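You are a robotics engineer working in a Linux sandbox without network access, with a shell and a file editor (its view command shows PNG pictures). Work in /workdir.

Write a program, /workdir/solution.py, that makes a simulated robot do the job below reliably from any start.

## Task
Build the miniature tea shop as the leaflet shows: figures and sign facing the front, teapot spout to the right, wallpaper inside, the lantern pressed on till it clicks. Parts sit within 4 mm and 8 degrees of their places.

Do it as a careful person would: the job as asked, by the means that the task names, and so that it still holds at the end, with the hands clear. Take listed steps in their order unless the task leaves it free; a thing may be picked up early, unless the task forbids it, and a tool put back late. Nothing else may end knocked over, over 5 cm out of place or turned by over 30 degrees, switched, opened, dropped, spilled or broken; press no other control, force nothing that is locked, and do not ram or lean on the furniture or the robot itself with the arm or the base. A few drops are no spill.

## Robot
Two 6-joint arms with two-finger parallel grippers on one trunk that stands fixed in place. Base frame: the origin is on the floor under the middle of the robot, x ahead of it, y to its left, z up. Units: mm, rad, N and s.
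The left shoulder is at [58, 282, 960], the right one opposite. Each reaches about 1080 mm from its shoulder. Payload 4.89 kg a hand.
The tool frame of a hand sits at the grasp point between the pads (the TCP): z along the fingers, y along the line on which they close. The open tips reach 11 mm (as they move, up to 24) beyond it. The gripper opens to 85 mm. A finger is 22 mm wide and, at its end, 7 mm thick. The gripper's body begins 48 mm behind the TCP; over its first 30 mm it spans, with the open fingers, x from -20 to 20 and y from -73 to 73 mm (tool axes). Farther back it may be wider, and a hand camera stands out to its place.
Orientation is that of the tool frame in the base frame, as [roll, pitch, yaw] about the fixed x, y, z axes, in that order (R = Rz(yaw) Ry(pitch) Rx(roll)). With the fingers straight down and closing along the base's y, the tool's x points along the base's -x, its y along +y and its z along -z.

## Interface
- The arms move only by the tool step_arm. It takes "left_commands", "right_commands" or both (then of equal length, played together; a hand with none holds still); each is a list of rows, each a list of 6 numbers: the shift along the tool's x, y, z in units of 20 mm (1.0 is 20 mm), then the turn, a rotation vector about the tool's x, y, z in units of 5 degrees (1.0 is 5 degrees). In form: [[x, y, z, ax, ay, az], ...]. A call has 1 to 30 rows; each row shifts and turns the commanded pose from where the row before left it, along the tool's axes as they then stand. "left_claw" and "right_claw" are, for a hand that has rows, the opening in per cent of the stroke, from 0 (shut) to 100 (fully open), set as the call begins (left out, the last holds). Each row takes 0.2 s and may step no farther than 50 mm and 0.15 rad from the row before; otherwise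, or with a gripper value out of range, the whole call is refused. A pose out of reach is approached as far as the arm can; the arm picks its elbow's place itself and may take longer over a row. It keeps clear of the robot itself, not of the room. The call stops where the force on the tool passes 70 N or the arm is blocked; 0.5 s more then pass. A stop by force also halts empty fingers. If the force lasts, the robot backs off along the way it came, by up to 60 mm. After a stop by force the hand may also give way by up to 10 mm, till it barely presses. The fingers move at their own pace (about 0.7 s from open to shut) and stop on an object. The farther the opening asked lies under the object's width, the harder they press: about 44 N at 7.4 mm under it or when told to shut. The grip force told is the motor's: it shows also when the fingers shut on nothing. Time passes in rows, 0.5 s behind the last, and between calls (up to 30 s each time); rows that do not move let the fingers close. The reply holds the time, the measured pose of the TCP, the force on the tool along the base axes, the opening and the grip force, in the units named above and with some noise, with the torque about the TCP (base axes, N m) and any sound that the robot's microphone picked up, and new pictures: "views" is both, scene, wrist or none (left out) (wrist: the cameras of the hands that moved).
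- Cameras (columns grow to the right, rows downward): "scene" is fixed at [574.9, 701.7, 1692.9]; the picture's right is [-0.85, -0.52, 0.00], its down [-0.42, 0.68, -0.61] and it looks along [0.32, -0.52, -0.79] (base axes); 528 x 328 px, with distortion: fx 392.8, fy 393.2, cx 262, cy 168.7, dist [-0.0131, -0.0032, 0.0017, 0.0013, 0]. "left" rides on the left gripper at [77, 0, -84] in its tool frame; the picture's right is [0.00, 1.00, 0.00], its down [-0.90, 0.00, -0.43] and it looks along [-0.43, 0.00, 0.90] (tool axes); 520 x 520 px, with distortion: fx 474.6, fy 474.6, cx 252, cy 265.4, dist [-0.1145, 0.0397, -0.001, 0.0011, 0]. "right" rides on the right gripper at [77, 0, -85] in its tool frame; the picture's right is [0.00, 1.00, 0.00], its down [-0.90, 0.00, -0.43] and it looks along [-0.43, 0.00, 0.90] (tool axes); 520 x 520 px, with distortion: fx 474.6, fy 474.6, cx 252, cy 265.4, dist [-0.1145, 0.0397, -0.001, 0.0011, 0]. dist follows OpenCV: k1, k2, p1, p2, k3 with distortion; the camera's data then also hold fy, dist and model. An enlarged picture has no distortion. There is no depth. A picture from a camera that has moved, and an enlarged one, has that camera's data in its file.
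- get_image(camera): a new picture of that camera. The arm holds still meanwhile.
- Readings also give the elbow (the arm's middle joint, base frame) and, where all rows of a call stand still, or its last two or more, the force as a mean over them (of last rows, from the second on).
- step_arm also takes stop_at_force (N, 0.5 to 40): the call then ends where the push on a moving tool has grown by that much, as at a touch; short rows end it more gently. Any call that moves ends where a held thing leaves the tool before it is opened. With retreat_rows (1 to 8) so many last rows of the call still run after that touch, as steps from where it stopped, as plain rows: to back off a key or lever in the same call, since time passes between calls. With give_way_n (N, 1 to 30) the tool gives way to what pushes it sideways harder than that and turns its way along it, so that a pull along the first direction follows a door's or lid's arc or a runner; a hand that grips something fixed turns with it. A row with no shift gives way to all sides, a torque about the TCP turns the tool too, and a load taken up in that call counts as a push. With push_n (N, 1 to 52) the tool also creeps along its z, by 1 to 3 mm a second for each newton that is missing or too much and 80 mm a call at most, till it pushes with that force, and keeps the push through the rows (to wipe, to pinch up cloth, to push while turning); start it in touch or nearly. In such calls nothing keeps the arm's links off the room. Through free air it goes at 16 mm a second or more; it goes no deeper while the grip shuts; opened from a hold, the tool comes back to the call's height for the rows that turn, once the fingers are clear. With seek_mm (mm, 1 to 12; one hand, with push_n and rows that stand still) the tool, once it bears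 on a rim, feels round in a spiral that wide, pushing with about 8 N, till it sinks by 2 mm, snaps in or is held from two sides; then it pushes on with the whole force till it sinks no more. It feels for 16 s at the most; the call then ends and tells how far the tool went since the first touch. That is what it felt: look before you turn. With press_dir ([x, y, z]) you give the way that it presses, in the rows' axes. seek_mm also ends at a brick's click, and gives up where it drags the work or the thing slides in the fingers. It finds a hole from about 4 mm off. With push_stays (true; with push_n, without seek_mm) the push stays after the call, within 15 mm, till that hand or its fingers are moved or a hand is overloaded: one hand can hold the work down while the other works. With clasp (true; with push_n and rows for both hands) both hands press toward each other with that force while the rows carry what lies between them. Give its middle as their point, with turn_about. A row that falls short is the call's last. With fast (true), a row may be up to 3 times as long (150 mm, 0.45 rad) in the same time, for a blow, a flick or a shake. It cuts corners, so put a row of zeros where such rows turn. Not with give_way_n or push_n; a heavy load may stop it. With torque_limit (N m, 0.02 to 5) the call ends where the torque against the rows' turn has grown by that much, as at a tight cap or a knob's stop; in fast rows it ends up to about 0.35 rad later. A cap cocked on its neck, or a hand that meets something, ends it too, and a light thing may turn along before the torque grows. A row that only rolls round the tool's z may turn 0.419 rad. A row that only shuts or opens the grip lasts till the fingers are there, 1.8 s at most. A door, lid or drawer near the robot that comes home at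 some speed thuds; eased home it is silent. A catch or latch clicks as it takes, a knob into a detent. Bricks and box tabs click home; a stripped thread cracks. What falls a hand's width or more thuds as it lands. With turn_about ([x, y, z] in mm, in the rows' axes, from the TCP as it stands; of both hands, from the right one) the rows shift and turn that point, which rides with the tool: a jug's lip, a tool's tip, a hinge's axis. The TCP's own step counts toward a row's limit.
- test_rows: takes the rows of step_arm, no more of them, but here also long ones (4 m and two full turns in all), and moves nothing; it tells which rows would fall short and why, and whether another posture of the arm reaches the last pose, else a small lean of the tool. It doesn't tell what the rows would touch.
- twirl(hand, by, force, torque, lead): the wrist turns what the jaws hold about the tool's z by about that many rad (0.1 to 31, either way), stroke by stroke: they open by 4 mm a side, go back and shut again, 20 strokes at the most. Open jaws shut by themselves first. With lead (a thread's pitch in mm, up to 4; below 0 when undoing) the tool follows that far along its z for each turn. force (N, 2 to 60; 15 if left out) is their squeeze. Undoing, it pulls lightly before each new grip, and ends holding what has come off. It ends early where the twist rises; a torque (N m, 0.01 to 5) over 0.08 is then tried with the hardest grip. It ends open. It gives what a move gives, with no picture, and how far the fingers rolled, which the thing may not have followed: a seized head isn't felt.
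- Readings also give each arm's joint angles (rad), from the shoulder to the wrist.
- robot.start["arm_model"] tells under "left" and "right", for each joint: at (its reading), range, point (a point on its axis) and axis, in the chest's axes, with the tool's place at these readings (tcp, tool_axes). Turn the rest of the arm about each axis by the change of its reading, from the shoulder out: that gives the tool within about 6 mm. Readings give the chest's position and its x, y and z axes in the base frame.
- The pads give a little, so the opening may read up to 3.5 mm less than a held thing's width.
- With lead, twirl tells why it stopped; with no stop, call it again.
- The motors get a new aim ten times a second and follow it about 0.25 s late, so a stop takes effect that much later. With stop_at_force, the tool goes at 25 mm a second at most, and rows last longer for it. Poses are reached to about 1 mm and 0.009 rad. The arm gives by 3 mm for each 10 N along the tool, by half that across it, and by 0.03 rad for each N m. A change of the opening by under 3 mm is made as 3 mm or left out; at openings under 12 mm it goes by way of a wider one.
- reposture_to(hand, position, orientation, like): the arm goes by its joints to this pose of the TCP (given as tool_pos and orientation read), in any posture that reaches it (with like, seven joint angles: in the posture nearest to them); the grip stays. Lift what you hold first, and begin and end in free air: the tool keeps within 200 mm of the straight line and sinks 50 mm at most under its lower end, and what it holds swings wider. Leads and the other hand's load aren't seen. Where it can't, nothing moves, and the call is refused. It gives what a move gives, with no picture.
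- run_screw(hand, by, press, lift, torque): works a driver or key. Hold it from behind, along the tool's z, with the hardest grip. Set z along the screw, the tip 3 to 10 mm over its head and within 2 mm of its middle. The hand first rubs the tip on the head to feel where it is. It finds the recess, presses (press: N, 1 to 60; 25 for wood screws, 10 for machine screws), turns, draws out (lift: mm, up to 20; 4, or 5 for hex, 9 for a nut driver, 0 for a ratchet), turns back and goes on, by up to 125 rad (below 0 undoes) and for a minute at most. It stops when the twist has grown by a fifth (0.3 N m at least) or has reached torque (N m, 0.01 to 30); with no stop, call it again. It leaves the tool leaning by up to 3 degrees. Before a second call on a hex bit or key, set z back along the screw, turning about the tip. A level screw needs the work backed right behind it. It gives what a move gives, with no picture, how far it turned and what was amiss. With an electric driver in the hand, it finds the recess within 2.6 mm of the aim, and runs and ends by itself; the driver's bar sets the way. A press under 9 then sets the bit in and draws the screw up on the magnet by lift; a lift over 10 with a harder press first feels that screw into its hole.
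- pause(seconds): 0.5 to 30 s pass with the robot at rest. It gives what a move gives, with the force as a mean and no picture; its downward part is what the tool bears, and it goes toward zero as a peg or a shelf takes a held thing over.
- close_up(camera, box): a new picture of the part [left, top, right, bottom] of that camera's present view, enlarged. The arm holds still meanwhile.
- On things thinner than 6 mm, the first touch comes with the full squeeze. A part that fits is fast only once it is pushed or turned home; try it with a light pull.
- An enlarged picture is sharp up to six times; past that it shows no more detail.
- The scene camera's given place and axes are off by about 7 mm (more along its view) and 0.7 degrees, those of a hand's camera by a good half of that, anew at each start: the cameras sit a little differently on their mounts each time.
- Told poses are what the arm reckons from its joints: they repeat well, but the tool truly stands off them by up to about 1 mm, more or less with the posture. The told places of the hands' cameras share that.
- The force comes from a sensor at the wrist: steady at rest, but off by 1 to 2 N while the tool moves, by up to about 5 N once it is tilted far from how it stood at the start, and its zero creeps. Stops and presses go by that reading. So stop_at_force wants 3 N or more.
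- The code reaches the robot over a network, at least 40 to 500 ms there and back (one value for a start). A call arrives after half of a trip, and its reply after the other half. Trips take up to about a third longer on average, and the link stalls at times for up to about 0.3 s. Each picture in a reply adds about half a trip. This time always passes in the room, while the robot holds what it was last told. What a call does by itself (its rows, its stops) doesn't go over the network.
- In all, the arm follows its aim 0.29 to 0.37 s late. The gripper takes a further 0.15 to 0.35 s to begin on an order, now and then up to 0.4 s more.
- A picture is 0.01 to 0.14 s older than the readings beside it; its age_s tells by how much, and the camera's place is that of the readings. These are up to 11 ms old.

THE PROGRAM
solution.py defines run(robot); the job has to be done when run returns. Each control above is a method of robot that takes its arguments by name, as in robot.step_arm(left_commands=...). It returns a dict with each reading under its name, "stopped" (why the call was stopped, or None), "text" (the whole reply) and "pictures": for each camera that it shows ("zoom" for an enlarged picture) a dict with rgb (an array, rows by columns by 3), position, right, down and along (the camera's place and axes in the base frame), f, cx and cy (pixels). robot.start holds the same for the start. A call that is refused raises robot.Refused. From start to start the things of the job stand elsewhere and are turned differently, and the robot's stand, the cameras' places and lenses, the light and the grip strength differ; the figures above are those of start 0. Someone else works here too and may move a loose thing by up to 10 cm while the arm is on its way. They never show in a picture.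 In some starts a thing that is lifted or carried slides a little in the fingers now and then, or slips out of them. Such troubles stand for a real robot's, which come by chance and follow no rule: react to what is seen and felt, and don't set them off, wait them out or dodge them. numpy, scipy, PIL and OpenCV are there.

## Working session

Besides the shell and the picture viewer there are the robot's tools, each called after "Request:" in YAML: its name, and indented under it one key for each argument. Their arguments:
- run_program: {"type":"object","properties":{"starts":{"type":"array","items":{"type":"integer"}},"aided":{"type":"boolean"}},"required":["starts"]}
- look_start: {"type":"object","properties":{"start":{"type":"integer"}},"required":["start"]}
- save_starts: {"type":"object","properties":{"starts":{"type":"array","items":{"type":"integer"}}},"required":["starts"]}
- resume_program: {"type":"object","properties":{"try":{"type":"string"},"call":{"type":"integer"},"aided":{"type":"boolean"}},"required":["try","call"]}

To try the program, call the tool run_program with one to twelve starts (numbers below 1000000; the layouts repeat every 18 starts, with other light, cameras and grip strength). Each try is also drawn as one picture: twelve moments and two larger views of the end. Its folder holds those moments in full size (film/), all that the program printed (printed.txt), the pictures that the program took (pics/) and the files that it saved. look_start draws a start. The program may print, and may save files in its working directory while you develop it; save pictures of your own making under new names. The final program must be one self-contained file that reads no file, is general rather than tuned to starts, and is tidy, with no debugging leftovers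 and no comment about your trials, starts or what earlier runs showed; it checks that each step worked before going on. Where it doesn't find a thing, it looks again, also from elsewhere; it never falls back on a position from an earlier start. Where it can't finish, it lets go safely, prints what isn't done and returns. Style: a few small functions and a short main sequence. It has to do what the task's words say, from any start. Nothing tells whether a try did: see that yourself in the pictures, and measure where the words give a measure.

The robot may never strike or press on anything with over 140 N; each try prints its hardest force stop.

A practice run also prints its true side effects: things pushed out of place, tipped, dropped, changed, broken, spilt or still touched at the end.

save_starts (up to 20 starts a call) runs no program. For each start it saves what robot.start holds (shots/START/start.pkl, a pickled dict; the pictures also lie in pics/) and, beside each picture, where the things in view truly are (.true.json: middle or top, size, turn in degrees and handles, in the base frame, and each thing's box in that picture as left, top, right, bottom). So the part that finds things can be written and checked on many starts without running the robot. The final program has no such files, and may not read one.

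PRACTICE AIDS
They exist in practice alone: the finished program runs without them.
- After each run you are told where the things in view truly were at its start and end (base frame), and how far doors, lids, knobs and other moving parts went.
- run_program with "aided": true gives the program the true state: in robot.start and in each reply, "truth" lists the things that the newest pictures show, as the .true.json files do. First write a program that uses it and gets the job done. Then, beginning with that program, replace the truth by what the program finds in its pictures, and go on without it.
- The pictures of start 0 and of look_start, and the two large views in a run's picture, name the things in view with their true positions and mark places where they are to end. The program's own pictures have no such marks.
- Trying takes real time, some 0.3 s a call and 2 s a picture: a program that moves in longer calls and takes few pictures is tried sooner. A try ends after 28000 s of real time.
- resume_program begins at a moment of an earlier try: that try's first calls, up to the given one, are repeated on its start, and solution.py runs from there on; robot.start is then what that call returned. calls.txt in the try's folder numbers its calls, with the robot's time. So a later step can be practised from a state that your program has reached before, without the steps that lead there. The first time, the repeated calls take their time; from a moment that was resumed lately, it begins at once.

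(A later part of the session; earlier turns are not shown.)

```bash
cd /workdir && cat src/30_arm.py src/40_plan.py
```

```text
# ---------------------------------------------------------------- arms

DOWN = place(pitch=180)
STROKE = 85.0
STILL = [0.0] * 6


def hand_pose(x, y, z, yaw, tilt, roll=0.0):
    """Fingers down and camera toward -x, then tilted about the closing line (tips toward +x), then turned."""
    return place(x, y, z, yaw, -tilt, roll) @ DOWN


def posture(side, poses):
    """For tool poses: the spare reach, the wrist's bend, the last joint's angle and the arm's bearing."""
    mirror = np.array([1, side, 1])
    axes = poses[:, :3, :3] * mirror * mirror[:, None]
    wrist = poses[:, :3, 3] * mirror - (60, 420, 960) - 242 * axes[:, :, 2]
    bearing = np.arctan2(wrist[:, 1], wrist[:, 0]) + np.arcsin(134 / np.hypot(wrist[:, 0], wrist[:, 1]).clip(134))
    ahead = np.c_[np.cos(bearing), np.sin(bearing), 0 * bearing]
    link = np.cross(axes[:, :, 2], np.cross((0, 0, 1), ahead))
    bend = np.linalg.norm(link, axis=1)
    link /= bend[:, None]
    end = wrist - 100 * link
    roll = np.arctan2(-(link * axes[:, :, 1]).sum(1), -(link * axes[:, :, 0]).sum(1))
    return 817 - np.hypot((end * ahead).sum(1), end[:, 2]), bend, roll, bearing


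def reachable(side, poses, spare=8.0, roll_limit=2.92):
    reach, bend, roll, _ = posture(side, np.reshape(poses, (-1, 4, 4)))
    return (reach > spare) & (reach < 600) & (bend > 0.35) & (np.abs(roll) < roll_limit)


class Arm:
    def __init__(self, robot, name):
        self.robot, self.name, self.side = robot, name, 1 if name == 'left' else -1
        self.eye, self.reply, self.base = Eye(), robot.start, np.array([60.0, 420.0 * self.side])
        self.aim = self.tool

    def reading(self, name):
        return np.array(self.reply[f'{self.name}_{name}'], float)

    @property
    def tool(self):
        roll, pitch, yaw = np.degrees(self.reading('orientation'))
        return place(*self.reading('tool_pos'), yaw, pitch, roll)

    @property
    def opening(self):
        return float(self.reading('opening'))

    def send(self, rows, opening=None, **options):
        """Plays the rows. Returns why they were stopped, or None."""
        if opening is not None:
            options[f'{self.name}_claw'] = float(np.clip(100 * opening / STROKE, 0, 100))
        for first in range(0, len(rows), 30):
            self.reply = self.robot.step_arm(**{f'{self.name}_commands': rows[first:first + 30]}, **options)
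            if self.reply['stopped']:
                break
        return self.reply['stopped']

    def follow(self, poses, **options):
        poses = [self.aim] + list(poses)
        rows = [(untwist(inv(a) @ b) / (20, 20, 20, 5, 5, 5)).tolist() for a, b in zip(poses, poses[1:])]
        stopped = self.send(rows + [STILL], **options)
        self.aim = self.tool if stopped or np.linalg.norm((self.tool - poses[-1])[:3, 3]) > 5 else poses[-1]
        return stopped

    def coordinates(self, pose):
        """The arguments of hand_pose, with the yaw counted as far round as the last joint has to turn."""
        roll, pitch, yaw = Rotation.from_matrix((pose @ DOWN)[:3, :3]).as_euler('xyz', degrees=True)
        _, _, last, bearing = posture(self.side, pose[None])
        about = self.side * np.degrees(last + bearing)[0]
        return np.r_[pose[:3, 3], about + wrap(yaw - about), -pitch, roll]

    def path(self, corners, step):
        """Poses along straight lines between poses, drawn in toward the shoulder where the reach ends."""
        corners, poses = [self.coordinates(corner) for corner in corners], []
        for a, b in zip(corners, corners[1:]):
            count = int(max(np.linalg.norm((b - a)[:3]) / step, np.linalg.norm((b - a)[3:]) / 7)) + 1
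            poses += [hand_pose(*point) for point in np.linspace(a, b, count + 1)[1:]]
        poses = np.array(poses)
        for _ in range(3):
            inward = self.base - poses[:, :2, 3]
            lack = (3 - posture(self.side, poses)[0]).clip(0)
            poses[:, :2, 3] += inward * (lack / np.linalg.norm(inward, axis=1))[:, None]
        return poses

    def go(self, goal, step=30.0, **options):
        return self.follow(self.path([self.aim, goal], step), **options)

    def settle(self, goal, points=((0, 0, 0),), tolerance=0.6, tries=3):
        """Nudges the hand until the points, given in the tool's frame, are as near as that to where they belong."""
        for _ in range(tries):
            if np.linalg.norm(apply(self.tool, points) - apply(goal, points), axis=1).max() < tolerance:
                break
            self.aim = goal @ twist(0.6 * untwist(inv(goal) @ self.tool))
            self.go(goal)

    def lift(self, height, **options):
        return self.go(raised(self.aim, height), **options)

    def grip(self, opening):
        self.send([STILL] * 3, opening)

    def look(self):
        picture = self.robot.get_image(camera=self.name)['pictures'][self.name]
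        return View(picture, self.eye, self.tool, self.opening)


# ---------------------------------------------------------------- planning

HOVER = 60.0  # how far over a grip or a seat the hand stops to look
ROOM = ((200, 1400), (-900, 1000))  # the part of the room that the height map covers
CAMERA, SIGHT = np.array([77, 0, -84.5]), np.array([-0.43, 0, 0.903])  # in the tool's frame
TILTS = (0, 12, -12, 20, -20, 28, -28, 35, -35, 42, -42)


@dataclass
class Hold:
    """A way to hold a thing: its width there, the pads' contact in it, and how far from the tips that lies."""
    width: float
    z: float
    depth: float
    yaws: tuple = tuple(range(0, 360, 10))
    spots: tuple = ((0, 0),)
    lowest: float = 2.5  # the least height of the pads
    cost: float = 0.0


ALONG, ACROSS = (0, 180), (90, 270)  # yaws at which the fingers close along a thing's y, and along its x


def near(yaws, spread):
    return tuple((yaw + turn) % 360 for yaw in yaws for turn in range(-spread, spread + 1, 10))


def head_holds(z):
    return [Hold(36, z, 8, near(ACROSS, 20)), Hold(36, z, 8, near(ACROSS, 50), cost=1)]


ROUGH = 6  # the cost of a hold that serves only to bring a thing nearer
HOLDS = {
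    'urn': [Hold(30, 30, 12)], 'cat': head_holds(38), 'rabbit': head_holds(38), 'frog': head_holds(37),
    'dresser': [Hold(52, 58, 14, ACROSS), Hold(24, 58, 14, ALONG)],
    'counter': [Hold(32, 26, 8, ALONG, tuple((x, 0) for x in (0, -30, 30, -36, 36, -42, 42))),
                Hold(8, 36, 4, spots=((-38, 0), (38, 0)), lowest=32.5, cost=ROUGH)],
    'cake': [Hold(26, 10, 7)], 'stool': [Hold(26, 10, 7)], 'table': [Hold(44, 32, 8)],
    'teapot': [Hold(24, 10, 7, near(ALONG, 10)), Hold(24, 10, 7, near(ALONG, 40), cost=1)],
    'plant pot': [Hold(32, 20, 8)], 'lamp post': [Hold(17, 65, 10)], 'bush': [Hold(34, 9, 6)],
    'lantern': [Hold(28, 11, 7)], 'long wall': [Hold(8, 114, 14, ALONG, tuple((x, 0) for x in range(-40, 41, 20)))],
    'short wall': [Hold(8, 120, 14, ALONG)], 'sign': [Hold(5, 35, 9, ALONG)],
    'awning': [Hold(52, 6, 4.5, ALONG, lowest=2)],
    'floor': [Hold(8, 6, 4.5, ALONG, ((0, 6),), 2), Hold(40, 6, 4.5, ACROSS, ((0, 6),), 2, cost=0.3)]}


@dataclass
class Plan:
    """Who takes a thing how, and where it goes; grip is the tool's place in the thing's frame."""
    cost: float
    arm: Arm
    width: float
    grip: np.ndarray
    goal: np.ndarray


@lru_cache(None)
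def grips(kind):
    """For each hold of a kind: its width, and the tool's places in the thing's frame with their costs."""
    result = []
    for hold in HOLDS[kind]:
        tip, poses, costs = tip_reach(hold.width), [], []
        for spot, yaw, tilt in product(hold.spots, hold.yaws, TILTS):
            pose = hand_pose(*spot, hold.z, yaw, tilt) @ place(-np.clip(tilt / 5, -6, 6), 0, hold.depth - tip)
            poses.append(raised(pose, max(0, hold.lowest - apply(pose, [(-11, 0, tip), (11, 0, tip)])[:, 2].min())))
            costs.append(hold.cost + abs(spot[0]) / 60 + (tilt / 32) ** 2 + 0.3 * (tilt > 0))
        result.append((hold.width, np.array(poses), np.array(costs)))
    return result


def crust(xs, ys, zs, step):
    """Points on the faces of a box."""
    grid = np.array(list(product(*(np.linspace(*ends, int(abs(ends[1] - ends[0]) / step) + 2)
                                   for ends in (xs, ys, zs)))))
    return grid[np.isin(grid[:, 0], xs) | np.isin(grid[:, 2], zs[1:])]


@lru_cache(None)
def hand_points(opening):
    """Points on the fingers, the gripper, its camera and the wrist, in the tool's frame."""
    half, tip = opening / 2, tip_reach(opening)
    finger = np.vstack([crust((-11, 11), (half, half + 7), (tip - 37, tip), 6),
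                        crust((-7, 7), (half + 10, half + 13), (tip - 37, tip - 6), 7),
                        crust((-14, 14), (half, half + 32), (tip - 52, tip - 41), 8),
                        crust((-14, 14), (half + 24, half + 44), (-78, tip - 56), 9)])
    return np.vstack([finger, finger * (1, -1, 1), crust((-20, 20), (-40, 40), (-100, -48), 10),
                      crust((-54, -29), (-18, 18), (-122, -85), 10), crust((62, 100), (-24, 24), (-119, -83), 10),
                      *(ring(radius, z, count=20) for radius, z in ((40, -103), (42, -135), (48, -170), (75, -242)))])


@lru_cache(None)
def corners_of(kind):
    points = np.vstack([piece.points for piece in MODELS[kind]])
    return points[ConvexHull(points).vertices]


def footprint(thing):
    return outline_of(apply(thing.at, corners_of(thing.kind))[:, :2])


def stages(start, goal, count):
    """Level places from start to goal."""
    turn = wrap(yaw_of(goal) - yaw_of(start))
    return [place(*part * (goal - start)[:2, 3]) @ start @ place(yaw=part * turn) for part in np.linspace(0, 1, count)]


def swept(slab, goal, margin):
    return outline_of(*(footprint(Thing(slab.kind, at)) for at in stages(slab.at, goal, 4)), margin=margin)


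def outline_of(*polygons, margin=0.0):
    """The convex outline around the polygons."""
    points = np.vstack(polygons)[:, None] + ring(margin, 0, count=12 if margin else 1)[:, :2]
    return cv2.convexHull(points.reshape(-1, 2).astype(np.float32))[:, 0]


def overlap(a, b):
    return cv2.intersectConvexConvex(a, b)[0] > 0


def distance_to(polygon, point):
    """Negative inside."""
    return -cv2.pointPolygonTest(polygon, (float(point[0]), float(point[1])), True)


def underside(thing):
    """Points along a thing's footprint, at the height of its lowest point."""
    corners = footprint(thing)
    rim = np.vstack([np.linspace(a, b, int(np.linalg.norm(b - a) / 8) + 2)
                     for a, b in zip(corners, np.roll(corners, 1, 0))])
    lowest = apply(thing.at, corners_of(thing.kind))[:, 2].min()
    return np.c_[rim, np.full(len(rim), lowest)]


class Terrain:
    """The height of what stands on the table, widened by several margins."""
    MARGINS = (1, 2, 4, 14)

    def __init__(self, things):
        self.corner = np.array(ROOM)[:, 0]
        heights = np.full(np.ptp(ROOM, axis=1)[::-1], TABLE, np.float32)
        heights += (3 * (np.arange(*ROOM[0]) - 1115)).clip(0, 280)  # the leaflet
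        bodies = [apply(thing.at, piece.points) for thing in things for piece in thing.pieces if not piece.normal]
        for points in sorted(bodies, key=lambda points: points[:, 2].max()):
            hull = cv2.convexHull(np.round((points[:, :2] - self.corner) * 16).astype(np.int32))
            cv2.fillConvexPoly(heights, hull, float(points[:, 2].max()), shift=4)
        self.maps = [cv2.dilate(heights, cv2.getStructuringElement(cv2.MORPH_ELLIPSE, (2 * margin + 1,) * 2))
                     for margin in self.MARGINS]

    def depths(self, poses, points):
        """For each margin and pose: how deep the points dip into the terrain."""
        spots = poses[:, :3, :3] @ points.T + poses[:, :3, 3:]
        x, y = (np.clip(spots[:, i] - ROOM[i][0] + 0.5, 0, ROOM[i][1] - ROOM[i][0] - 1).astype(int) for i in (0, 1))
        return np.array([(heights[y, x] - spots[:, 2]).max(1) for heights in self.maps])

    def costs(self, arm, poses, openings, rise=HOVER):
        """The cost of each tool pose: infinite where the arm does not reach or the hand has no room."""
        costs, able = np.full(len(poses), np.inf), reachable(arm.side, poses) & reachable(arm.side, raised(poses, rise))
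        if able.any():
            tight = self.depths(poses[able], np.vstack([hand_points(opening) for opening in openings])) > -1
            spare = posture(arm.side, raised(poses[able], rise))[0]
            costs[able] = np.where(tight[0], np.inf, 1.5 * tight[1] + 0.7 * tight[2] + (30 - spare).clip(0) / 40)
        return costs


def best_plan(arms, thing, goal, before, after, rises=(HOVER, HOVER)):
    """The cheapest way to take a thing from its place to the goal in one grip, or None."""
    plans, symmetry = [], SYMMETRY[thing.kind]
    for arm, (width, poses, costs) in product(arms, grips(thing.kind)):
        taking = costs + before.costs(arm, thing.at @ poses, (width + 12,), rises[0])
        if np.isinf(taking).all():
            continue
        goals = [goal, goal @ place(yaw=180)] if symmetry == 180 else [goal]
        for end in goals:
            putting = after.costs(arm, end @ poses, (width, width + 8), rises[1])
            partners = np.arange(len(poses))
            if symmetry == 0:
                alike = np.abs(poses[:, None, 2] - poses[None, :, 2]).max(2) < 1e-6
                partners = np.where(alike, putting, np.inf).argmin(1)
                putting = np.where(alike, putting, np.inf).min(1)
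            best = np.argmin(taking + putting)
            plans.append(Plan((taking + putting)[best], arm, width, poses[best],
                              end @ poses[partners[best]] @ inv(poses[best])))
    return min((plan for plan in plans if plan.cost < np.inf), key=lambda plan: plan.cost, default=None)


def reach_cost(arm, kind, at, rise):
    """The cost of the best grip on a thing at this place, by the arm's reach alone."""
    best = np.inf
    for _, poses, costs in grips(kind):
        able = reachable(arm.side, at @ poses, 14) & reachable(arm.side, raised(at @ poses, rise), 14)
        best = min(best, costs[able].min(initial=np.inf))
    return best


def viewpoint(arm, target, distance, yaws, terrain):
    """The most upright pose with one of these yaws from which the arm's camera looks at the target, or None."""
    aim = place(*-(CAMERA + distance * SIGHT))
    poses = np.array([hand_pose(*target, yaw, tilt) @ aim for tilt in TILTS + (50, 58) for yaw in yaws])
    able = reachable(arm.side, poses, 15) & (terrain.depths(poses, hand_points(60))[-1] < -15)
    return poses[able.argmax()] if able.any() else None
```

```bash
cd /workdir && cat src/50_shop.py
```

```text
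# ---------------------------------------------------------------- the job

@dataclass
class Step:
    """A part and its seat in the floor's frame; engage is how far it slides on; rise, how high it comes in."""
    kind: str
    seat: np.ndarray
    engage: float = 9.0
    rise: float = HOVER


LEAFLET = [
    Step('urn', place(80, 54)), Step('cat', place(0, 52)), Step('dresser', place(-78, 55)),
    Step('counter', place(0, 6)), Step('cake', place(38, 6, 31)), Step('teapot', place(-38, 6, 31)),
    Step('stool', place(-108, -60)), Step('table', place(-62, -60)), Step('stool', place(-16, -60)),
    Step('frog', place(-108, -60, 18)), Step('rabbit', place(-16, -60, 18)),
    Step('plant pot', place(52, -64)), Step('lamp post', place(112, -64)),
    Step('bush', place(52, -64, 32)), Step('lantern', place(112, -64, 66)),
    Step('long wall', place(0, 82, -SLOT), SLOT, 100), Step('short wall', place(-126, 42, -SLOT, 90), SLOT, 100),
    Step('short wall', place(126, 42, -SLOT, -90), SLOT, 100),
    Step('awning', place(0, 42, 114), 10, 40), Step('sign', place(0, 42, 112), SLOT, 40)]
ON_TABLE = [step.kind for step in LEAFLET if step.kind not in SUNK]
SURVEY = {'right': ((860, -390, 540, 155, -25), (860, -130, 540, 175, -25), (950, -200, 480, 10, 12)),
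          'left': ((860, 450, 540, -150, -25), (860, 170, 540, -170, -25), (960, 380, 520, 0, 20))}


class Workshop:
    def __init__(self, robot):
        self.right, self.left = self.arms = Arm(robot, 'right'), Arm(robot, 'left')
        self.things, self.fitted = [], []
        self.floor = self.rack = self.table = None

    # ---- moving about

    def others(self, *but):
        return [thing for thing in self.things if thing not in but]

    def travel(self, arm, goal, load=None, opening=None):
        """Goes up, across everything on the table, and down."""
        points = hand_points(round(arm.opening if opening is None else opening))
        if load:
            points = np.vstack([points, apply(inv(arm.tool), underside(load))])
        level = max(arm.aim[2, 3], goal[2, 3])
        ends = [raised(pose, level - pose[2, 3]) for pose in (arm.aim, goal)]
        dip = Terrain(self.others(load)).depths(arm.path(ends, 8), points)[-1].max()
        ends = [raised(pose, max(0, dip + 15)) for pose in ends]
        stopped = arm.follow(arm.path([arm.aim, ends[0], ends[0], ends[1], ends[1], goal], 35), opening=opening)
        if stopped or np.linalg.norm((arm.tool - goal)[:3, 3]) > 10:
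            raise Trouble(f'the {arm.name} hand did not get through: {stopped}')

    def park(self, arm):
        pose = hand_pose(480, 560 * arm.side, 1080, 0, 0)
        if np.linalg.norm((arm.tool - pose)[:3, 3]) > 20:
            self.travel(arm, pose)

    def call_up(self, arm):
        """Gets the other arm out of this one's way."""
        self.park(self.left if arm is self.right else self.right)

    # ---- looking

    def views_of(self, arm, target, distance, yaw_sets, count):
        """Up to count pictures of a point, one for each set of yaws that the arm can manage."""
        self.call_up(arm)
        terrain = Terrain(self.things)
        poses = [viewpoint(arm, target, distance, yaws, terrain) for yaws in yaw_sets]
        views = []
        for pose in sorted([pose for pose in poses if pose is not None][:count], key=lambda p: arm.coordinates(p)[3]):
            self.travel(arm, pose, opening=STROKE)
            views.append(arm.look())
        return views

    def overview(self, arm):
        self.call_up(arm)
        views = []
        for x, y, distance, yaw, tilt in SURVEY[arm.name]:
            self.travel(arm, hand_pose(x, y, TABLE, yaw, tilt) @ place(*-(CAMERA + distance * SIGHT)), opening=STROKE)
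            views.append(arm.look())
        return views

    def survey(self):
        """Finds the floor, checks both cameras on it, and then finds all else."""
        views = []
        for arm in self.arms:
            views += self.overview(arm)
            learn_cast(arm.eye, views[-3:-1])
        self.things = detect(views, ['floor'], [])
        if not self.things:
            raise Trouble('the shop floor is not to be seen')
        self.floor = self.things[0]
        for arm in self.arms[::-1]:
            yaws = [near([yaw * arm.side], 20) for yaw in (20, -40, -100, -165, 90)]
            close = self.views_of(arm, self.floor.at[:3, 3], 330, yaws, 5)
            self.floor.at = learn_mount(arm.eye, close, self.floor.at)
            views += close
        self.things += detect(views, ON_TABLE + ['full rack'], self.things)
        self.table = outline_of(*map(footprint, self.things))
        for full in [thing for thing in self.things if thing.kind == 'full rack']:
            self.rack = Thing('rack', full.at)
            self.things = self.others(full) + [self.rack] + [Thing(kind, full.at @ place(x, y, -SLOT), True)
                                                             for kind, x, y in RACKED]

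    def refit(self, thing, views, play=4.0):
        """Corrects a thing's place by the views. Tells whether it is there."""
        sights = [(view, scenery(view, self.others(thing))) for view in views]
        at, merit = fit_upright(sights, thing.kind, thing.at, play, (12, 6, 3, 2))
        if merit > CONVINCING:
            thing.at = at
        return merit > CONVINCING

    def study(self, arm, thing):
        """Looks at a thing from several sides to tell which way it faces."""
        yaws = [near([yaw * arm.side], 30) for yaw in (0, -120, 120, -180, -60)]
        views = self.views_of(arm, apply(thing.at, (0, 0, 30)), 210, yaws, 3)
        at, merit = fit_any_way_round([(view, scenery(view, self.others(thing))) for view in views], thing.kind,
                                      thing.at)
        if merit < CONVINCING:
            raise Trouble(f'the {thing.kind} is not where it was')
        thing.at = at

    # ---- taking and putting

    def nearest_arm(self, thing):
        return min(self.arms, key=lambda arm: np.linalg.norm(arm.base - thing.at[:2, 3]))

    def seize(self, thing, plan):
        """Closes the fingers on a thing where it stands."""
        arm = plan.arm
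        self.call_up(arm)
        self.travel(arm, raised(thing.at @ plan.grip, HOVER), opening=plan.width + 12)
        planned = thing.at
        if not self.refit(thing, [arm.look()]) or np.linalg.norm((thing.at - planned)[:2, 3]) > 6:
            raise Trouble(f'the {thing.kind} is not where it was')
        pose = thing.at @ plan.grip
        arm.go(raised(pose, 35))
        if arm.go(pose, step=5, stop_at_force=6):
            raise Trouble(f'something is in the way to the {thing.kind}')
        arm.settle(pose)
        arm.grip(0)
        if not plan.width - 5 < arm.opening < plan.width + 3:
            raise Trouble(f'the fingers did not close on the {thing.kind}')

    def take(self, thing, plan):
        """Lifts a thing. Returns its place in the tool's frame."""
        arm = plan.arm
        self.seize(thing, plan)
        view = arm.look()
        sights = [(view, scenery(view, self.others(thing), behind=True))]
        turn = 4 * (SYMMETRY[thing.kind] > 0)
        thing.at = fit(sights, thing.pieces, thing.at, (1.5, 1.5, 0, 0, 0, turn))[0]
        held = inv(arm.tool) @ thing.at
        arm.lift(15, step=5)
        arm.lift(HOVER - 15)
        thing.at, thing.sunk = arm.tool @ held, False
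        return held

    def inspect(self, arm, thing, held):
        """Checks on the floor below and on the thing in the fingers. Returns the latter's place in the tool's frame."""
        view, thing.at = arm.look(), arm.tool @ held
        fixtures = scenery(view, self.others(self.floor))
        at, share, count = fit([(view, fixtures)], self.floor.pieces, self.floor.at, (3, 3, 0.7, 0.15, 0.15, 1))
        sights = [(view, scenery(view, self.others(thing), behind=True))]
        now, share2, _ = fit(sights, thing.pieces, thing.at, (2, 0.5, 2, 1, 4, 2), arm.tool)
        return at, held

    def lower(self, arm, pose, engage):
        """Slides the held thing onto its seat. Returns how much too high it stopped."""
        arm.go(raised(pose, engage + 3), step=15)
        arm.settle(raised(pose, engage + 3), [(0, 0, 40)])
        arm.go(raised(pose, -2), step=1.5, stop_at_force=7)
        return arm.tool[2, 3] - pose[2, 3]

    def let_go(self, arm, width):
        arm.grip(width + 8)
        arm.lift(20, step=7)
        arm.lift(HOVER - 20)

    def carry(self, thing, plan, step=None):
        """Moves a thing by a plan: to a free spot on the table, or with a step into its seat."""
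        arm = plan.arm
        seat = inv(self.floor.at) @ plan.goal
        held = self.take(thing, plan)
        self.travel(arm, raised(plan.goal @ inv(held), HOVER if step else 20), thing)
        if step:
            floor, held = self.inspect(arm, thing, held)
            plan.goal = floor @ seat
        self.lower(arm, plan.goal @ inv(held), step.engage if step else 0)
        thing.at, thing.sunk = arm.tool @ held, thing.kind in SUNK
        self.let_go(arm, plan.width)
        thing.at = self.floor.at @ seat if step else plan.goal
        self.refit(thing, [arm.look()])

    # ---- making room and getting within reach

    def free_spots(self, thing, keep_off=()):
        """Points on the table with room for the thing and the fingers; those near both arms come first."""
        radius = max(np.linalg.norm(piece.points[:, :2], axis=1).max() for piece in thing.pieces)
        taken = [footprint(other) for other in self.others(thing)] + list(keep_off)
        low, high = self.table.min(0), self.table.max(0)
        spots = []
        for spot in product(np.arange(low[0], high[0], 15), np.arange(low[1], high[1], 15)):
            room = min(distance_to(polygon, spot) for polygon in taken) - radius
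            if room > 15 and distance_to(self.table, spot) < -min(radius, 30):
                reach = np.linalg.norm(self.nearest_arm(thing).base - spot)
                spots.append((max(reach - 860, 0) / 2 + max(35 - room, 0) * 4
                              + np.linalg.norm(spot - thing.at[:2, 3]) / 10, spot))
        return [spot for _, spot in sorted(spots)]

    def relay_plan(self, thing, step=None, keep_off=()):
        """A plan that puts a thing on a free spot; with a step, one from where it can be taken to its seat."""
        before, after = Terrain(self.things), Terrain(self.others(thing))
        spots = self.free_spots(thing, keep_off)
        if step:
            arm = min(self.arms, key=lambda arm: reach_cost(arm, thing.kind, self.floor.at @ step.seat, step.rise))
            spots.sort(key=lambda spot: int(max(max(np.linalg.norm(a.base - spot) for a in
                                                    (arm, self.nearest_arm(thing))) - 860, 0) / 30))
        plans = []
        for spot in spots[:60:3]:
            for turn in range(0, SYMMETRY[thing.kind] or 1, 45):
                goal = place(*spot, TABLE, yaw_of(thing.at) + turn)
                plan = best_plan(self.arms, thing, goal, before, after, (HOVER, HOVER))
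                onward = plan and step and best_plan(self.arms, Thing(thing.kind, plan.goal), self.floor.at @ step.seat,
                                                     after, after, (HOVER, step.rise))
                if plan and (not step or onward and onward.cost < ROUGH):
                    plans.append((plan.cost + (onward.cost if step else 0) + (turn > 0) * 0.1, plan))
            if plans:
                return min(plans, key=lambda entry: entry[0])[1]
        raise Trouble(f'no way to move the {thing.kind}')

    def slide(self, slab, handle, goal):
        """Clears the way, then draws the floor or the rack over the table by something fixed in it."""
        lane = swept(slab, goal, 10)
        for thing in self.things:
            if thing.kind in ON_TABLE and thing not in self.fitted and overlap(footprint(thing), lane):
                self.carry(thing, self.relay_plan(thing, keep_off=[lane]))
        plan = best_plan(self.arms, handle, goal @ inv(slab.at) @ handle.at, Terrain(self.things), Terrain([]))
        if not plan:
            raise Trouble(f'no grip to draw the {slab.kind} by')
        self.seize(handle, plan)
        arm, start = plan.arm, plan.arm.tool
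        arm.follow([at @ inv(slab.at) @ arm.aim for at in stages(slab.at, goal, 30)[1:]], stop_at_force=25)
        arm.send([STILL] * 2)
        moved = arm.tool @ inv(start)
        for thing in self.things:
            if thing is slab or slab is self.rack and thing.sunk and thing not in self.fitted:
                thing.at = upright(moved @ thing.at, thing.at[2, 3])
        self.let_go(arm, plan.width)
        self.refit(slab, [arm.look()])

    def floor_goal(self):
        """The place for the floor that has all seats within reach, with the least to be cleared away."""
        loose = [(footprint(thing), 3 if thing.kind == 'awning' else 1) for thing in self.things
                 if thing.kind in ON_TABLE]
        rack, rack_lane = footprint(self.rack), swept(self.rack, place(-110) @ self.rack.at, 5)
        gap = min(6, min(distance_to(a, corner) for a, b in permutations([rack, footprint(self.floor)])
                         for corner in b) - 1)
        best = (np.inf, self.floor.at)
        for x, y, turn in product(range(0, -221, -10), range(-120, 121, 15), (0, -14, 14, -28, 28)):
            moved, stays = Thing('floor', place(x, y) @ self.floor.at @ place(yaw=turn)), x == y == turn == 0
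            shape, lane = footprint(moved), swept(self.floor, moved.at, 10)
            if not stays and (overlap(swept(self.floor, moved.at, gap), rack)
                              or lane[:, 0].min() < self.table[:, 0].min() - 10):
                continue
            cost = 3 * overlap(shape, rack_lane) + (not stays) * (
                1 + np.hypot(x, y) / 300 + abs(turn) / 30 + sum(n for other, n in loose if overlap(other, lane)))
            for step in LEAFLET:
                seat = moved.at @ step.seat
                if step.kind not in SUNK and step.kind != 'awning':
                    cost += min(1.5, (max(np.linalg.norm(self.right.base - seat[:2, 3]) - 890, 0) / 130) ** 2)
                elif cost < best[0]:
                    cost += 2 * reach_cost(self.left, step.kind, seat, step.rise)
            if cost < best[0]:
                best = (cost, moved.at)
        return best[1]

    def rack_goal(self):
        """The place for the rack that has the walls within reach."""
        best = (np.inf, self.rack.at)
        for x, y in product(range(0, -171, -10), range(-30, 91, 15)):
            goal, stays = place(x, y) @ self.rack.at, x == y == 0
            if not stays and overlap(swept(self.rack, goal, 5), footprint(self.floor)):
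                continue
            blocked = any(overlap(swept(self.rack, goal, 10), footprint(thing)) for thing in self.loose('awning'))
            cost = (not stays) * (1 + np.hypot(x, y) / 300 + 3 * blocked)
            cost += sum(2 * reach_cost(self.left, thing.kind, place(x, y) @ thing.at, HOVER)
                        for thing in self.things if thing.sunk and thing not in self.fitted)
            if cost < best[0]:
                best = (cost, goal)
        return best[1]

    # ---- the steps

    def loose(self, kind):
        return [thing for thing in self.things if thing.kind == kind and thing not in self.fitted]

    def direct_plan(self, thing, step):
        plan = best_plan(self.arms, thing, self.floor.at @ step.seat, Terrain(self.things),
                         Terrain(self.others(thing)), (HOVER, step.rise))
        return plan if plan and plan.cost < ROUGH else None

    def install(self, step):
        thing = self.loose(step.kind)[0]
        if step.kind in ('cat', 'frog', 'rabbit', 'dresser', 'teapot'):
            self.study(self.nearest_arm(thing), thing)
        plan = self.direct_plan(thing, step)
        if not plan:
            self.carry(thing, self.relay_plan(thing, step))
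            plan = self.direct_plan(thing, step)
        self.carry(thing, plan, step)
        self.fitted.append(thing)


def run(robot):
    shop = Workshop(robot)
    shop.survey()
    goal = shop.floor_goal()
    if not np.allclose(goal, shop.floor.at):
        shop.slide(shop.floor, shop.floor, goal)
    for step in LEAFLET[:15]:
        shop.install(step)
    for arm in shop.arms:
        shop.park(arm)
```

```bash
cd /workdir && cat dev/debug.py dev/trace.py dev/lg.sh dev/show.py dev/t.py; cat tmp/x.py; ls runs/014_start31 | head -30
```

```text
# ======== dev harness ========
import pickle, sys, time, traceback, copy, os
np.set_printoptions(suppress=True, precision=1, linewidth=220)
_log = open('log.txt', 'w')
_S = dict(calls=0, pics=[], shop=None, depth=0, truth=None, t=0)
def LOG(*a):
    print(f"[{_S['calls']}|{_S['t']:.0f}]" + ' ' * _S['depth'], *a, file=_log, flush=True)
def _fmt(v):
    if isinstance(v, Thing): return f'{v.kind}{_fmt(v.at)}'
    if isinstance(v, Arm): return v.name
    if isinstance(v, Step): return v.kind
    if isinstance(v, Plan):
        g = Rotation.from_matrix((v.grip @ DOWN)[:3, :3]).as_euler('xyz', degrees=True)
        return f'Plan({v.cost:.1f} {v.arm.name} w{v.width} yaw{g[2]:.0f} tilt{-g[1]:.0f} x{v.grip[0,3]:.0f} ->{_fmt(v.goal)})'
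    if isinstance(v, np.ndarray) and v.shape == (4, 4): return f'({v[0,3]:.1f},{v[1,3]:.1f},{v[2,3]:.1f},{yaw_of(v):.1f})'
    if isinstance(v, (list, tuple)): return '[' + ','.join(_fmt(x) for x in v[:22]) + ']'
    if isinstance(v, (float, np.floating)): return f'{v:.2f}'
    if isinstance(v, (View, Terrain, Eye, Workshop)): return type(v).__name__[0]
    if isinstance(v, np.ndarray) and v.size > 6: return 'arr'
    return str(v)
class _Robot:
    def __init__(s, r): s.r, s.start, s.Refused = r, r.start, r.Refused
    def __getattr__(s, n):
        f = getattr(s.r, n)
        def g(**k):
            r = f(**k); _S['calls'] += 1; _S['t'] = r.get('time_s', _S['t'])
            if r.get('pictures'): _S['truth'] = r.get('truth'); _S['pic'] = list(r['pictures'].values())[0]
            h = 'left' if 'left_commands' in k else 'right'
            extra = {a: b for a, b in k.items() if 'commands' not in a}
            if n == 'step_arm' and (r['stopped'] or 'sound' in r['text'].lower() or set(extra) - {h + '_claw'} and extra.get('stop_at_force') != 6 or extra.get(h + '_claw') == 0):
                tail = [l for l in r['text'].split('\n') if l and not l.startswith(('left', 'right', 'time', 'chest'))]
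                LOG('  ~', h, extra, 'pos', r[h + '_tool_pos'], 'F', r[h + '_force'], 'T', r[h + '_wrist_torque'], 'open', r[h + '_opening'], ' | '.join(tail)[:260])
            return r
        return g
def _trace(owner, name, result=True):
    f = getattr(owner, name) if owner else globals()[name]
    def g(*a, **k):
        args = [x for x in a if not isinstance(x, Workshop)]
        if result != 'only': LOG(name, *map(_fmt, args), *[f'{x}={_fmt(y)}' for x, y in k.items()])
        _S['depth'] += 1
        try: r = f(*a, **k)
        except Trouble as e:
            if not getattr(e, 'seen', 0): LOG('!! TROUBLE', e); e.seen = 1
            raise
        finally: _S['depth'] -= 1
        if result == 'only': LOG(name, *map(_fmt, args), '=', _fmt(r))
        elif result and r is not None: LOG(' =', _fmt(r))
        return r
    if owner: setattr(owner, name, g)
    else: globals()[name] = g
for _n in TRACE.split():
    if hasattr(Workshop, _n.rstrip('=')): _trace(Workshop, _n.rstrip('='), 'only' if _n.endswith('=') else True)
    elif _n.rstrip('=') in globals(): _trace(None, _n.rstrip('='), 'only' if _n.endswith('=') else True)
_look = Arm.look
def _look2(arm):
    v = _look(arm); shop = _S['shop']; fr = sys._getframe(1); names = []
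    while fr and len(names) < 8: names.append(fr.f_code.co_name); fr = fr.f_back
    names = [n for n in names if n not in ('g', '<listcomp>')]
    pic = dict(_S['pic']); pic['rgb'] = cv2.imencode('.png', pic['rgb'])[1]
    pickle.dump(dict(pic=pic, hand=arm.name, tool=arm.tool, opening=arm.opening, mount=arm.eye.mount, cast=arm.eye.cast, by=names, truth=_S['truth'], calls=_S['calls'],
                     things=[(t.kind, t.at, t.sunk) for t in shop.things]), open(f'v{len(_S["pics"]):03d}.pkl', 'wb'))
    LOG(f'  pic v{len(_S["pics"]):03d}', arm.name, names[0]); _S['pics'].append(1)
    return v
Arm.look = _look2
_init = Workshop.__init__
def _init2(shop, robot):
    _init(shop, robot); _S['shop'] = shop
Workshop.__init__ = _init2
def _checkpoint(shop, name):
    ix = lambda t: shop.things.index(t) if t in shop.things else None
    pickle.dump(dict(things=[(t.kind, t.at, t.sunk) for t in shop.things], fitted=[ix(t) for t in shop.fitted], floor=ix(shop.floor), rack=ix(shop.rack), table=shop.table,
                     eyes=[(a.eye.mount, a.eye.cast) for a in shop.arms], calls=_S['calls']), open(f'ck_{name}.pkl', 'wb'))
    LOG('checkpoint', name)
def _restore(robot, f):
    shop, c = Workshop(robot), pickle.load(open(f, 'rb'))
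    shop.things = [Thing(*t) for t in c['things']]; shop.fitted = [shop.things[i] for i in c['fitted']]
    shop.floor, shop.rack, shop.table = shop.things[c['floor']], shop.things[c['rack']], c['table']
    for a, e in zip(shop.arms, c['eyes']): a.eye.mount, a.eye.cast = e
    _S['calls'] = c['calls']
    return shop
_install = Workshop.install
def _install2(shop, step):
    _checkpoint(shop, len(shop.fitted)); return _install(shop, step)
Workshop.install = _install2
_survey = Workshop.survey
def _survey2(shop):
    _survey(shop); _checkpoint(shop, 's'); LOG('mounts', *[untwist(a.eye.mount).round(2).tolist() for a in shop.arms]); LOG(_fmt(shop.things))
Workshop.survey = _survey2
_run = run
def run(robot):
    t0 = time.time()
    try: (globals().get('experiment') or _run)(_Robot(robot))
    except Exception:
        LOG(traceback.format_exc()); print(traceback.format_exc()[-500:])
    LOG('end; real', round(time.time() - t0))

TRACE = 'install slide study seize inspect= lower= refit= relay_plan= direct_plan= floor_goal= rack_goal= learn_mount='
#!/bin/bash
# short log: lg.sh run [grep pattern]
f=$(ls -d /workdir/runs/$1* | head -1)/log.txt
grep -E "${2:-.}" $f | sed -E 's/ +/ /g; s/\.0\b//g' | cut -c1-${3:-200}
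from t import *
# show.py run cols scale i j k...  : pictures with the models as believed at the NEXT picture (i+ = next state)
r,cols,s=sys.argv[1],int(sys.argv[2]),float(sys.argv[3]); ims=[]
for a in sys.argv[4:]:
    v=vload(r,int(a.rstrip('+-'))); th=vload(r,int(a[:-1])+1).things if a[-1]=='+' else [] if a[-1]=='-' else v.things
    im=draw(v,th,behind=v.d['opening']<60,s=s)[::-1,::-1]; m=int(25*s)
    ims.append(label(im[m:-m,m:-m],f"{a} {v.d['hand']} {v.d['by'][0]}"))
mont(ims,cols)
import sys, pickle, glob, time
from types import SimpleNamespace as NS
src=''.join(open(f).read() for f in sorted(glob.glob('/workdir/src/*.py')))
open('/workdir/tmp/sol.py','w').write(src); sys.path.insert(0,'/workdir/tmp')
import sol
from sol import *
np.set_printoptions(suppress=True,precision=2,linewidth=200)
def load(f): return pickle.load(open(f,'rb'))
def toolof(r,h):
    a=np.degrees(r[h+'_orientation']); return place(*r[h+'_tool_pos'],a[2],a[1],a[0])
def oldview(f,eye=None):
    p=load(f); h=p['hand']; return View(p,eye or Eye(),toolof(p['reading'],h),p['reading'][h+'_opening'])
KIND={'shop floor':'floor','tea urn':'urn','cat figure':'cat','frog figure':'frog','rabbit figure':'rabbit','long wall':'long wall','short wall':'short wall','striped awning':'awning','shop sign':'sign','slotted wall block':'rack'}
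def truth_things(truth):
    out=[]
    for t in truth:
        k=t['name'].replace('miniature ','').replace('small ',''); k=KIND.get(k,k)
        if k not in MODELS: continue
        z=762 if k in('floor','rack') else t['foot_top_z'][0]
        out.append(Thing(k,place(*t['centre'][:2],z,t['yaw'])))
    return out
def draw(view,things,behind=False,colour=(0,255,255),im=None,s=2):
    if im is None: im=cv2.resize(np.clip(view.rgb,0,255).astype(np.uint8)[...,::-1],None,fx=s,fy=s,interpolation=cv2.INTER_CUBIC)
    for t in things:
        own=outlines(view,t.pieces,t.at)
        if not own: continue
        oth=scenery(view,[o for o in things if o is not t],behind)
        for p in edge_marks(view,own,oth)[1]:
            cv2.circle(im,tuple(int(round(v)) for v in (p+.5)*s-.5),0,colour,-1)
    return im
def crop(view,im,P,half,s=2,out=300):
    uv,d=view.project(np.array(P,float)); h=half*view.f/d*s; c=(uv+.5)*s
    k=out/(2*h); M=np.array([[-k,0,out/2+k*c[0]],[0,-k,out/2+k*c[1]]])
    return cv2.warpAffine(im,M,(out,out),flags=cv2.INTER_LINEAR)
def mont(ims,cols,f='/workdir/tmp/a.png'):
    ims=list(ims)
    while len(ims)%cols: ims.append(ims[0]*0)
    cv2.imwrite(f,np.vstack([np.hstack(ims[i:i+cols]) for i in range(0,len(ims),cols)]))
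def run_dir(r): return sorted(glob.glob(f'/workdir/runs/{r}*'))[0]
def vload(r,i,mount=None):
    d=load(f'{run_dir(r)}/v{i:03d}.pkl'); p=dict(d['pic']); p['rgb']=cv2.imdecode(p['rgb'],1)
    e=Eye(); e.mount,e.cast=d['mount'] if mount is None else mount,d['cast']
    v=View(p,e,d['tool'],d['opening']); v.things=[Thing(*t) for t in d['things']]; v.d=d; v.truth=truth_things(d['truth'] or [])
    return v
def label(im,s):
    im=np.ascontiguousarray(im); cv2.putText(im,s,(3,14),0,.5,(0,255,255),1); return im
def experiment(robot):
    shop = _restore(robot, '/workdir/runs/014_start31/ck_15.pkl')
    a = shop.right
    for n in (10, 15, 20, 25, 30, 35, 40, 45):
        a.send([STILL] * 4, push_n=n)
        print(n, a.reply['right_tool_pos'], a.reply['right_force'], [k for k in a.reply if not k.startswith(('left', 'right', 'chest'))], repr(a.reply['text'][-230:]))
        if 'click' in a.reply['text']: break
    a.aim = a.tool
    shop.let_go(a, 28)
    a.look()
    shop.slide(shop.rack, shop.loose('sign')[0], place(-30, 10) @ shop.rack.at)
    for t in shop.things:
        if t.sunk: shop.refit(t, [shop.left.look()]) if t.kind == 'sign' else None
    step = LEAFLET[15]; thing = shop.loose(step.kind)[0]
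    plan = shop.direct_plan(thing, step); a = plan.arm
    shop.seize(thing, plan); a.look()
    _checkpoint(shop, 'w'); pickle.dump((plan.grip, plan.goal), open('plan.pkl', 'wb'))
calls.txt
ck_10.pkl
ck_11.pkl
ck_12.pkl
ck_13.pkl
ck_14.pkl
ck_15.pkl
ck_3.pkl
ck_4.pkl
ck_5.pkl
ck_6.pkl
ck_7.pkl
ck_8.pkl
ck_9.pkl
film
film.png
log.txt
pics
printed.txt
solution.py
v000.pkl
v001.pkl
v002.pkl
v003.pkl
v004.pkl
v005.pkl
v006.pkl
v007.pkl
v008.pkl
v009.pkl
```

```bash
cd /workdir && bash dev/lg.sh 014 . 190 | tail -90; bash dev/lg.sh 015 . 260 | tail -40
```

```text
[277|560] pic v028 right views_of
[279|565] pic v029 right views_of
[279|565] direct_plan frog(669.9,-112.7,740,-169.5) frog = Plan(0 left w36 yaw70 tilt0 x-0 ->(718.2,199.5,780,-84.6))
[279|565] seize frog(669.9,-112.7,740,-169.5) Plan(0 left w36 yaw70 tilt0 x-0 ->(718.2,199.5,780,-84.6))
[283|579] pic v030 left seize
[283|579] refit frog(669.3,-112.2,740,-169) [V] = True
[287|586] ~ left {'left_claw': 0} pos [669.6, -112.2, 792.3] F [0.2, -0.4, 0.1] T [0.07, 0.01, 0] open 34.9 
[288|586] pic v031 left take
[292|593] pic v032 left inspect
[292|593] inspect left frog(718.7,198.8,840.6,-84.7) (-0,-1.3,52.3,-106.5) = [(789.5,97.7,762.2,-84.6),(-0,-1.3,52.3,-106.5)]
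[297|600] ~ left {'stop_at_force': 7} pos [720.4, 200.9, 841.1] F [0, -0.2, 0.7] T [0.02, -0.02, 0.01] open 34.9 stopped in row 7 (left hand): the force on the tool changed by as much as was
[297|600] lower left (719.8,200.7,832.5,168.9) 9.00 = 8.55
[301|605] pic v033 left carry
[301|605] refit frog(718.3,199.2,780,-84.5) [V] = True
[301|605] checkpoint 10
[301|605] install rabbit
[301|605] study right rabbit(685.7,-253.3,740,-169.1)
[305|618] pic v034 right views_of
[307|624] pic v035 right views_of
[309|629] pic v036 right views_of
[309|629] direct_plan rabbit(685.4,-253.1,740,-168) rabbit = Plan(0 right w36 yaw70 tilt0 x-0 ->(726.9,107.9,780,-84.6))
[309|629] seize rabbit(685.4,-253.1,740,-168) Plan(0 right w36 yaw70 tilt0 x-0 ->(726.9,107.9,780,-84.6))
[312|638] pic v037 right seize
[312|638] refit rabbit(685.5,-253.4,740,-168.4) [V] = True
[318|647] ~ right {'right_claw': 0} pos [684.9, -253.4, 793.3] F [-0.3, 0, 0.6] T [0.05, -0.01, 0.01] open 35.3 
[319|647] pic v038 right take
[323|655] pic v039 right inspect
[323|655] inspect right rabbit(726.5,108.4,840.5,-84.6) (0.2,0.4,53.3,-109.8) = [(788.8,98.1,761.9,-84.9),(0.2,0.4,53.3,-109.8)]
[325|660] ~ right {'stop_at_force': 7} pos [727.7, 108.6, 833.3] F [-0.6, 0.1, 3.6] T [0.02, -0.04, 0.02] open 35.3 
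[325|660] lower right (727.7,108.3,833.2,165.3) 9.00 = 0.13
[329|664] pic v040 right carry
[329|664] refit rabbit(727.9,108.9,780,-85.7) [V] = True
[329|664] checkpoint 11
[329|664] install plant pot
[329|664] direct_plan plant pot(730.1,-102.4,740,0) plant pot = Plan(0 right w32 yaw0 tilt0 x-0 ->(729.4,39.8,762,-84.6))
[329|664] seize plant pot(730.1,-102.4,740,0) Plan(0 right w32 yaw0 tilt0 x-0 ->(729.4,39.8,762,-84.6))
[331|668] pic v041 right seize
[331|668] refit plant pot(729.9,-102.1,740,0) [V] = True
[337|676] ~ right {'right_claw': 0} pos [730.3, -102.5, 775] F [0, 0.1, 1.1] T [0.02, 0.01, 0.02] open 31.7 
[338|676] pic v042 right take
[342|684] pic v043 right inspect
[342|684] inspect right plant pot(729.6,39.8,821.4,-84.3) (0.6,0.3,35,180) = [(788.5,97.9,761.5,-84.9),(0.6,0.3,35,180)]
[347|692] ~ right {'stop_at_force': 7} pos [729.5, 39.2, 796.9] F [-0.5, -0.2, 1.5] T [0.09, -0.05, 0.05] open 31.7 stopped in row 11 (right hand): the force on the tool changed by as much a
[347|692] lower right (729.2,39.7,796.5,95.1) 9.00 = 0.42
[351|697] pic v044 right carry
[351|697] refit plant pot(729.7,40.3,762,-84.6) [V] = True
[351|697] checkpoint 12
[351|697] install lamp post
[351|697] direct_plan lamp post(933.8,-217.4,740,0) lamp post = Plan(0.1 right w17 yaw130 tilt-12 x-0 ->(735,-19.9,762,145.4))
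[351|697] seize lamp post(933.8,-217.4,740,0) Plan(0.1 right w17 yaw130 tilt-12 x-0 ->(735,-19.9,762,145.4))
[354|706] pic v045 right seize
[354|706] refit lamp post(933.3,-217.3,740,0) [V] = True
[358|712] ~ right {'right_claw': 0} pos [932.8, -216.3, 819.3] F [-0.8, 0.2, 1] T [0.01, -0.04, 0.03] open 17.6 
[359|712] pic v046 right take
[364|724] pic v047 right inspect
[364|724] inspect right lamp post(734.3,-20.1,822.6,145.7) (-15.5,0.5,77.8,-50.3) = [(788.4,98,761.9,-84.9),(-15.5,0.5,77.8,-50.3)]
[369|732] ~ right {'stop_at_force': 7} pos [734, -20.5, 841.6] F [-0.8, -0.1, 4.8] T [-0.02, 0.06, 0.01] open 17.6 
[369|732] lower right (733.9,-20.8,841.2,95.5) 9.00 = 0.42
[373|736] pic v048 right carry
[373|736] refit lamp post(734.7,-19.1,762,145.4) [V] = True
[373|736] checkpoint 13
[373|736] install bush
[373|736] direct_plan bush(716.1,-326.4,740,0) bush = Plan(0 right w34 yaw0 tilt0 x-0 ->(729.4,39.8,794,-84.6))
[373|736] seize bush(716.1,-326.4,740,0) Plan(0 right w34 yaw0 tilt0 x-0 ->(729.4,39.8,794,-84.6))
[375|742] pic v049 right seize
[375|742] refit bush(715.6,-326.2,740,0) [V] = True
[381|750] ~ right {'right_claw': 0} pos [715.1, -325.5, 766.6] F [-0.7, 0.7, 1] T [-0.03, -0.06, 0.05] open 33.5 
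[382|750] pic v050 right take
[386|758] pic v051 right inspect
[386|758] inspect right bush(727.9,39.7,854.4,-84.2) (-0.3,0.1,26.6,-179.7) = [(788.6,97.9,761.7,-84.9),(-0.3,0.1,26.6,-179.7)]
[389|764] ~ right {'stop_at_force': 7} pos [729.4, 41.1, 819.5] F [-0.5, 0.6, 4.1] T [-0.08, 0, 0.02] open 33.5 
[389|764] lower right (729.4,40.7,820.2,95.4) 9.00 = -0.71
[393|768] pic v052 right carry
[393|768] refit bush(729.3,41.1,794,-84.6) [V] = True
[393|768] checkpoint 14
[393|768] install lantern
[393|768] direct_plan lantern(852.6,-300.9,740,0) lantern = Plan(0 right w28 yaw0 tilt0 x-0 ->(735,-19.9,828,-84.6))
[393|768] seize lantern(852.6,-300.9,740,0) Plan(0 right w28 yaw0 tilt0 x-0 ->(735,-19.9,828,-84.6))
[395|773] pic v053 right seize
[395|773] refit lantern(851.7,-301.1,740,0) [V] = True
[398|778] ~ right {'right_claw': 0} pos [851.8, -301.1, 767.5] F [-0.2, 1, 1] T [-0.05, 0.02, 0.04] open 27.7 
[399|778] pic v054 right take
[403|786] pic v055 right inspect
[403|786] inspect right lantern(735.5,-20.1,888.7,-84.6) (0.2,0.3,27.5,180) = [(788.5,98.2,761.7,-84.9),(0.2,0.3,27.5,180)]
[405|791] ~ right {'stop_at_force': 7} pos [734.4, -19.1, 856.7] F [-0.4, 0.3, 6.5] T [-0.03, 0.08, 0.03] open 27.7 
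[405|791] lower right (734.5,-19.4,855.1,95.1) 9.00 = 1.60
[409|796] pic v056 right carry
[409|796] refit lantern(734.4,-19.4,828,-84.6) [V] = True
[409|796] checkpoint 15
[409|796] end; real 327
[414|798] ~ right {'push_n': 30} pos [734.5, -18.8, 808.6] F [-7.8, -3.8, 30.2] T [-0.03, 0.25, 0.06] open 15.5 
[415|800] ~ right {'push_n': 35} pos [734.5, -18.7, 808.6] F [-9, -4.5, 34.4] T [-0.04, 0.26, 0.06] open 15.5 
[416|801] ~ right {'push_n': 40} pos [734.6, -18.7, 808.6] F [-10.6, -5.2, 39.9] T [-0.07, 0.27, 0.05] open 15.5 
[417|803] ~ right {'push_n': 45} pos [734.7, -18.7, 808.6] F [-12.5, -6, 45.8] T [-0.1, 0.27, 0.05] open 15.5 
[421|808] pic v000 right experiment
[421|808] slide rack(850.4,440.3,762,-74.3) sign(792.6,424.1,750,-74.3) (820.4,450.3,762,-74.3)
[421|808] relay_plan awning(680.1,424.4,740,83.8) = Plan(0.1 left w52 yaw0 tilt-12 x1 ->(699.5,-234.9,740,83.8))
[421|808] seize awning(680.1,424.4,740,83.8) Plan(0.1 left w52 yaw0 tilt-12 x1 ->(699.5,-234.9,740,83.8))
[424|821] pic v001 left seize
[424|821] refit awning(680.6,425.6,740,84.2) [V] = True
[427|827] ~ left {'left_claw': 0} pos [680.2, 426.7, 764.1] F [0.6, -0.9, 0.5] T [0.15, 0.08, -0.01] open 51.8 
[428|827] pic v002 left take
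[436|842] ~ left {'stop_at_force': 7} pos [699, -234.4, 766.4] F [0, -0.1, 0.5] T [-0.06, -0.01, 0.01] open 51.8 stopped in row 5 (left hand): the force on the tool changed by as much as was asked; the commanded pose now lies on the row's line, as far along as
[436|842] lower left (699,-233.8,764.1,-96.3) 0 = 2.30
[440|846] pic v003 left carry
[440|846] refit awning(699.4,-235.5,740,84.5) [V] = True
[440|846] seize sign(792.6,424.1,750,-74.3) Plan(0 left w5 yaw0 tilt0 x-0 ->(762.6,434.1,750,-74.3))
[443|854] pic v004 left seize
[443|854] refit sign(792.6,424.1,750,-74.3) [V] = False
[443|854] !! TROUBLE the sign is not where it was
[443|854] Traceback (most recent call last):
 File "solution.py", line 1291, in run
 try: (globals().get('experiment') or _run)(_Robot(robot))
 ~~~~~~~~~~~~~~~~~~~~~~~~~~~~~~~~~~~~~^^^^^^^^^^^^^^^
 File "solution.py", line 1305, in experiment
 shop.slide(shop.rack, shop.loose('sign')[0], place(-30, 10) @ shop.rack.at)
 ~~~~~~~~~~^^^^^^^^^^^^^^^^^^^^^^^^^^^^^^^^^^^^^^^^^^^^^^^^^^^^^^^^^^^^^^^^^
 File "solution.py", line 1240, in g
 try: r = f(*a, **k)
 ~^^^^^^^^^
 File "solution.py", line 1112, in slide
 self.seize(handle, plan)
 ~~~~~~~~~~^^^^^^^^^^^^^^
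 File "solution.py", line 1240, in g
 try: r = f(*a, **k)
 ~^^^^^^^^^
 File "solution.py", line 1006, in seize
 raise Trouble(f'the {thing.kind} is not where it was')
<run_path>.Trouble: the sign is not where it was
[443|854] end; real 65
```

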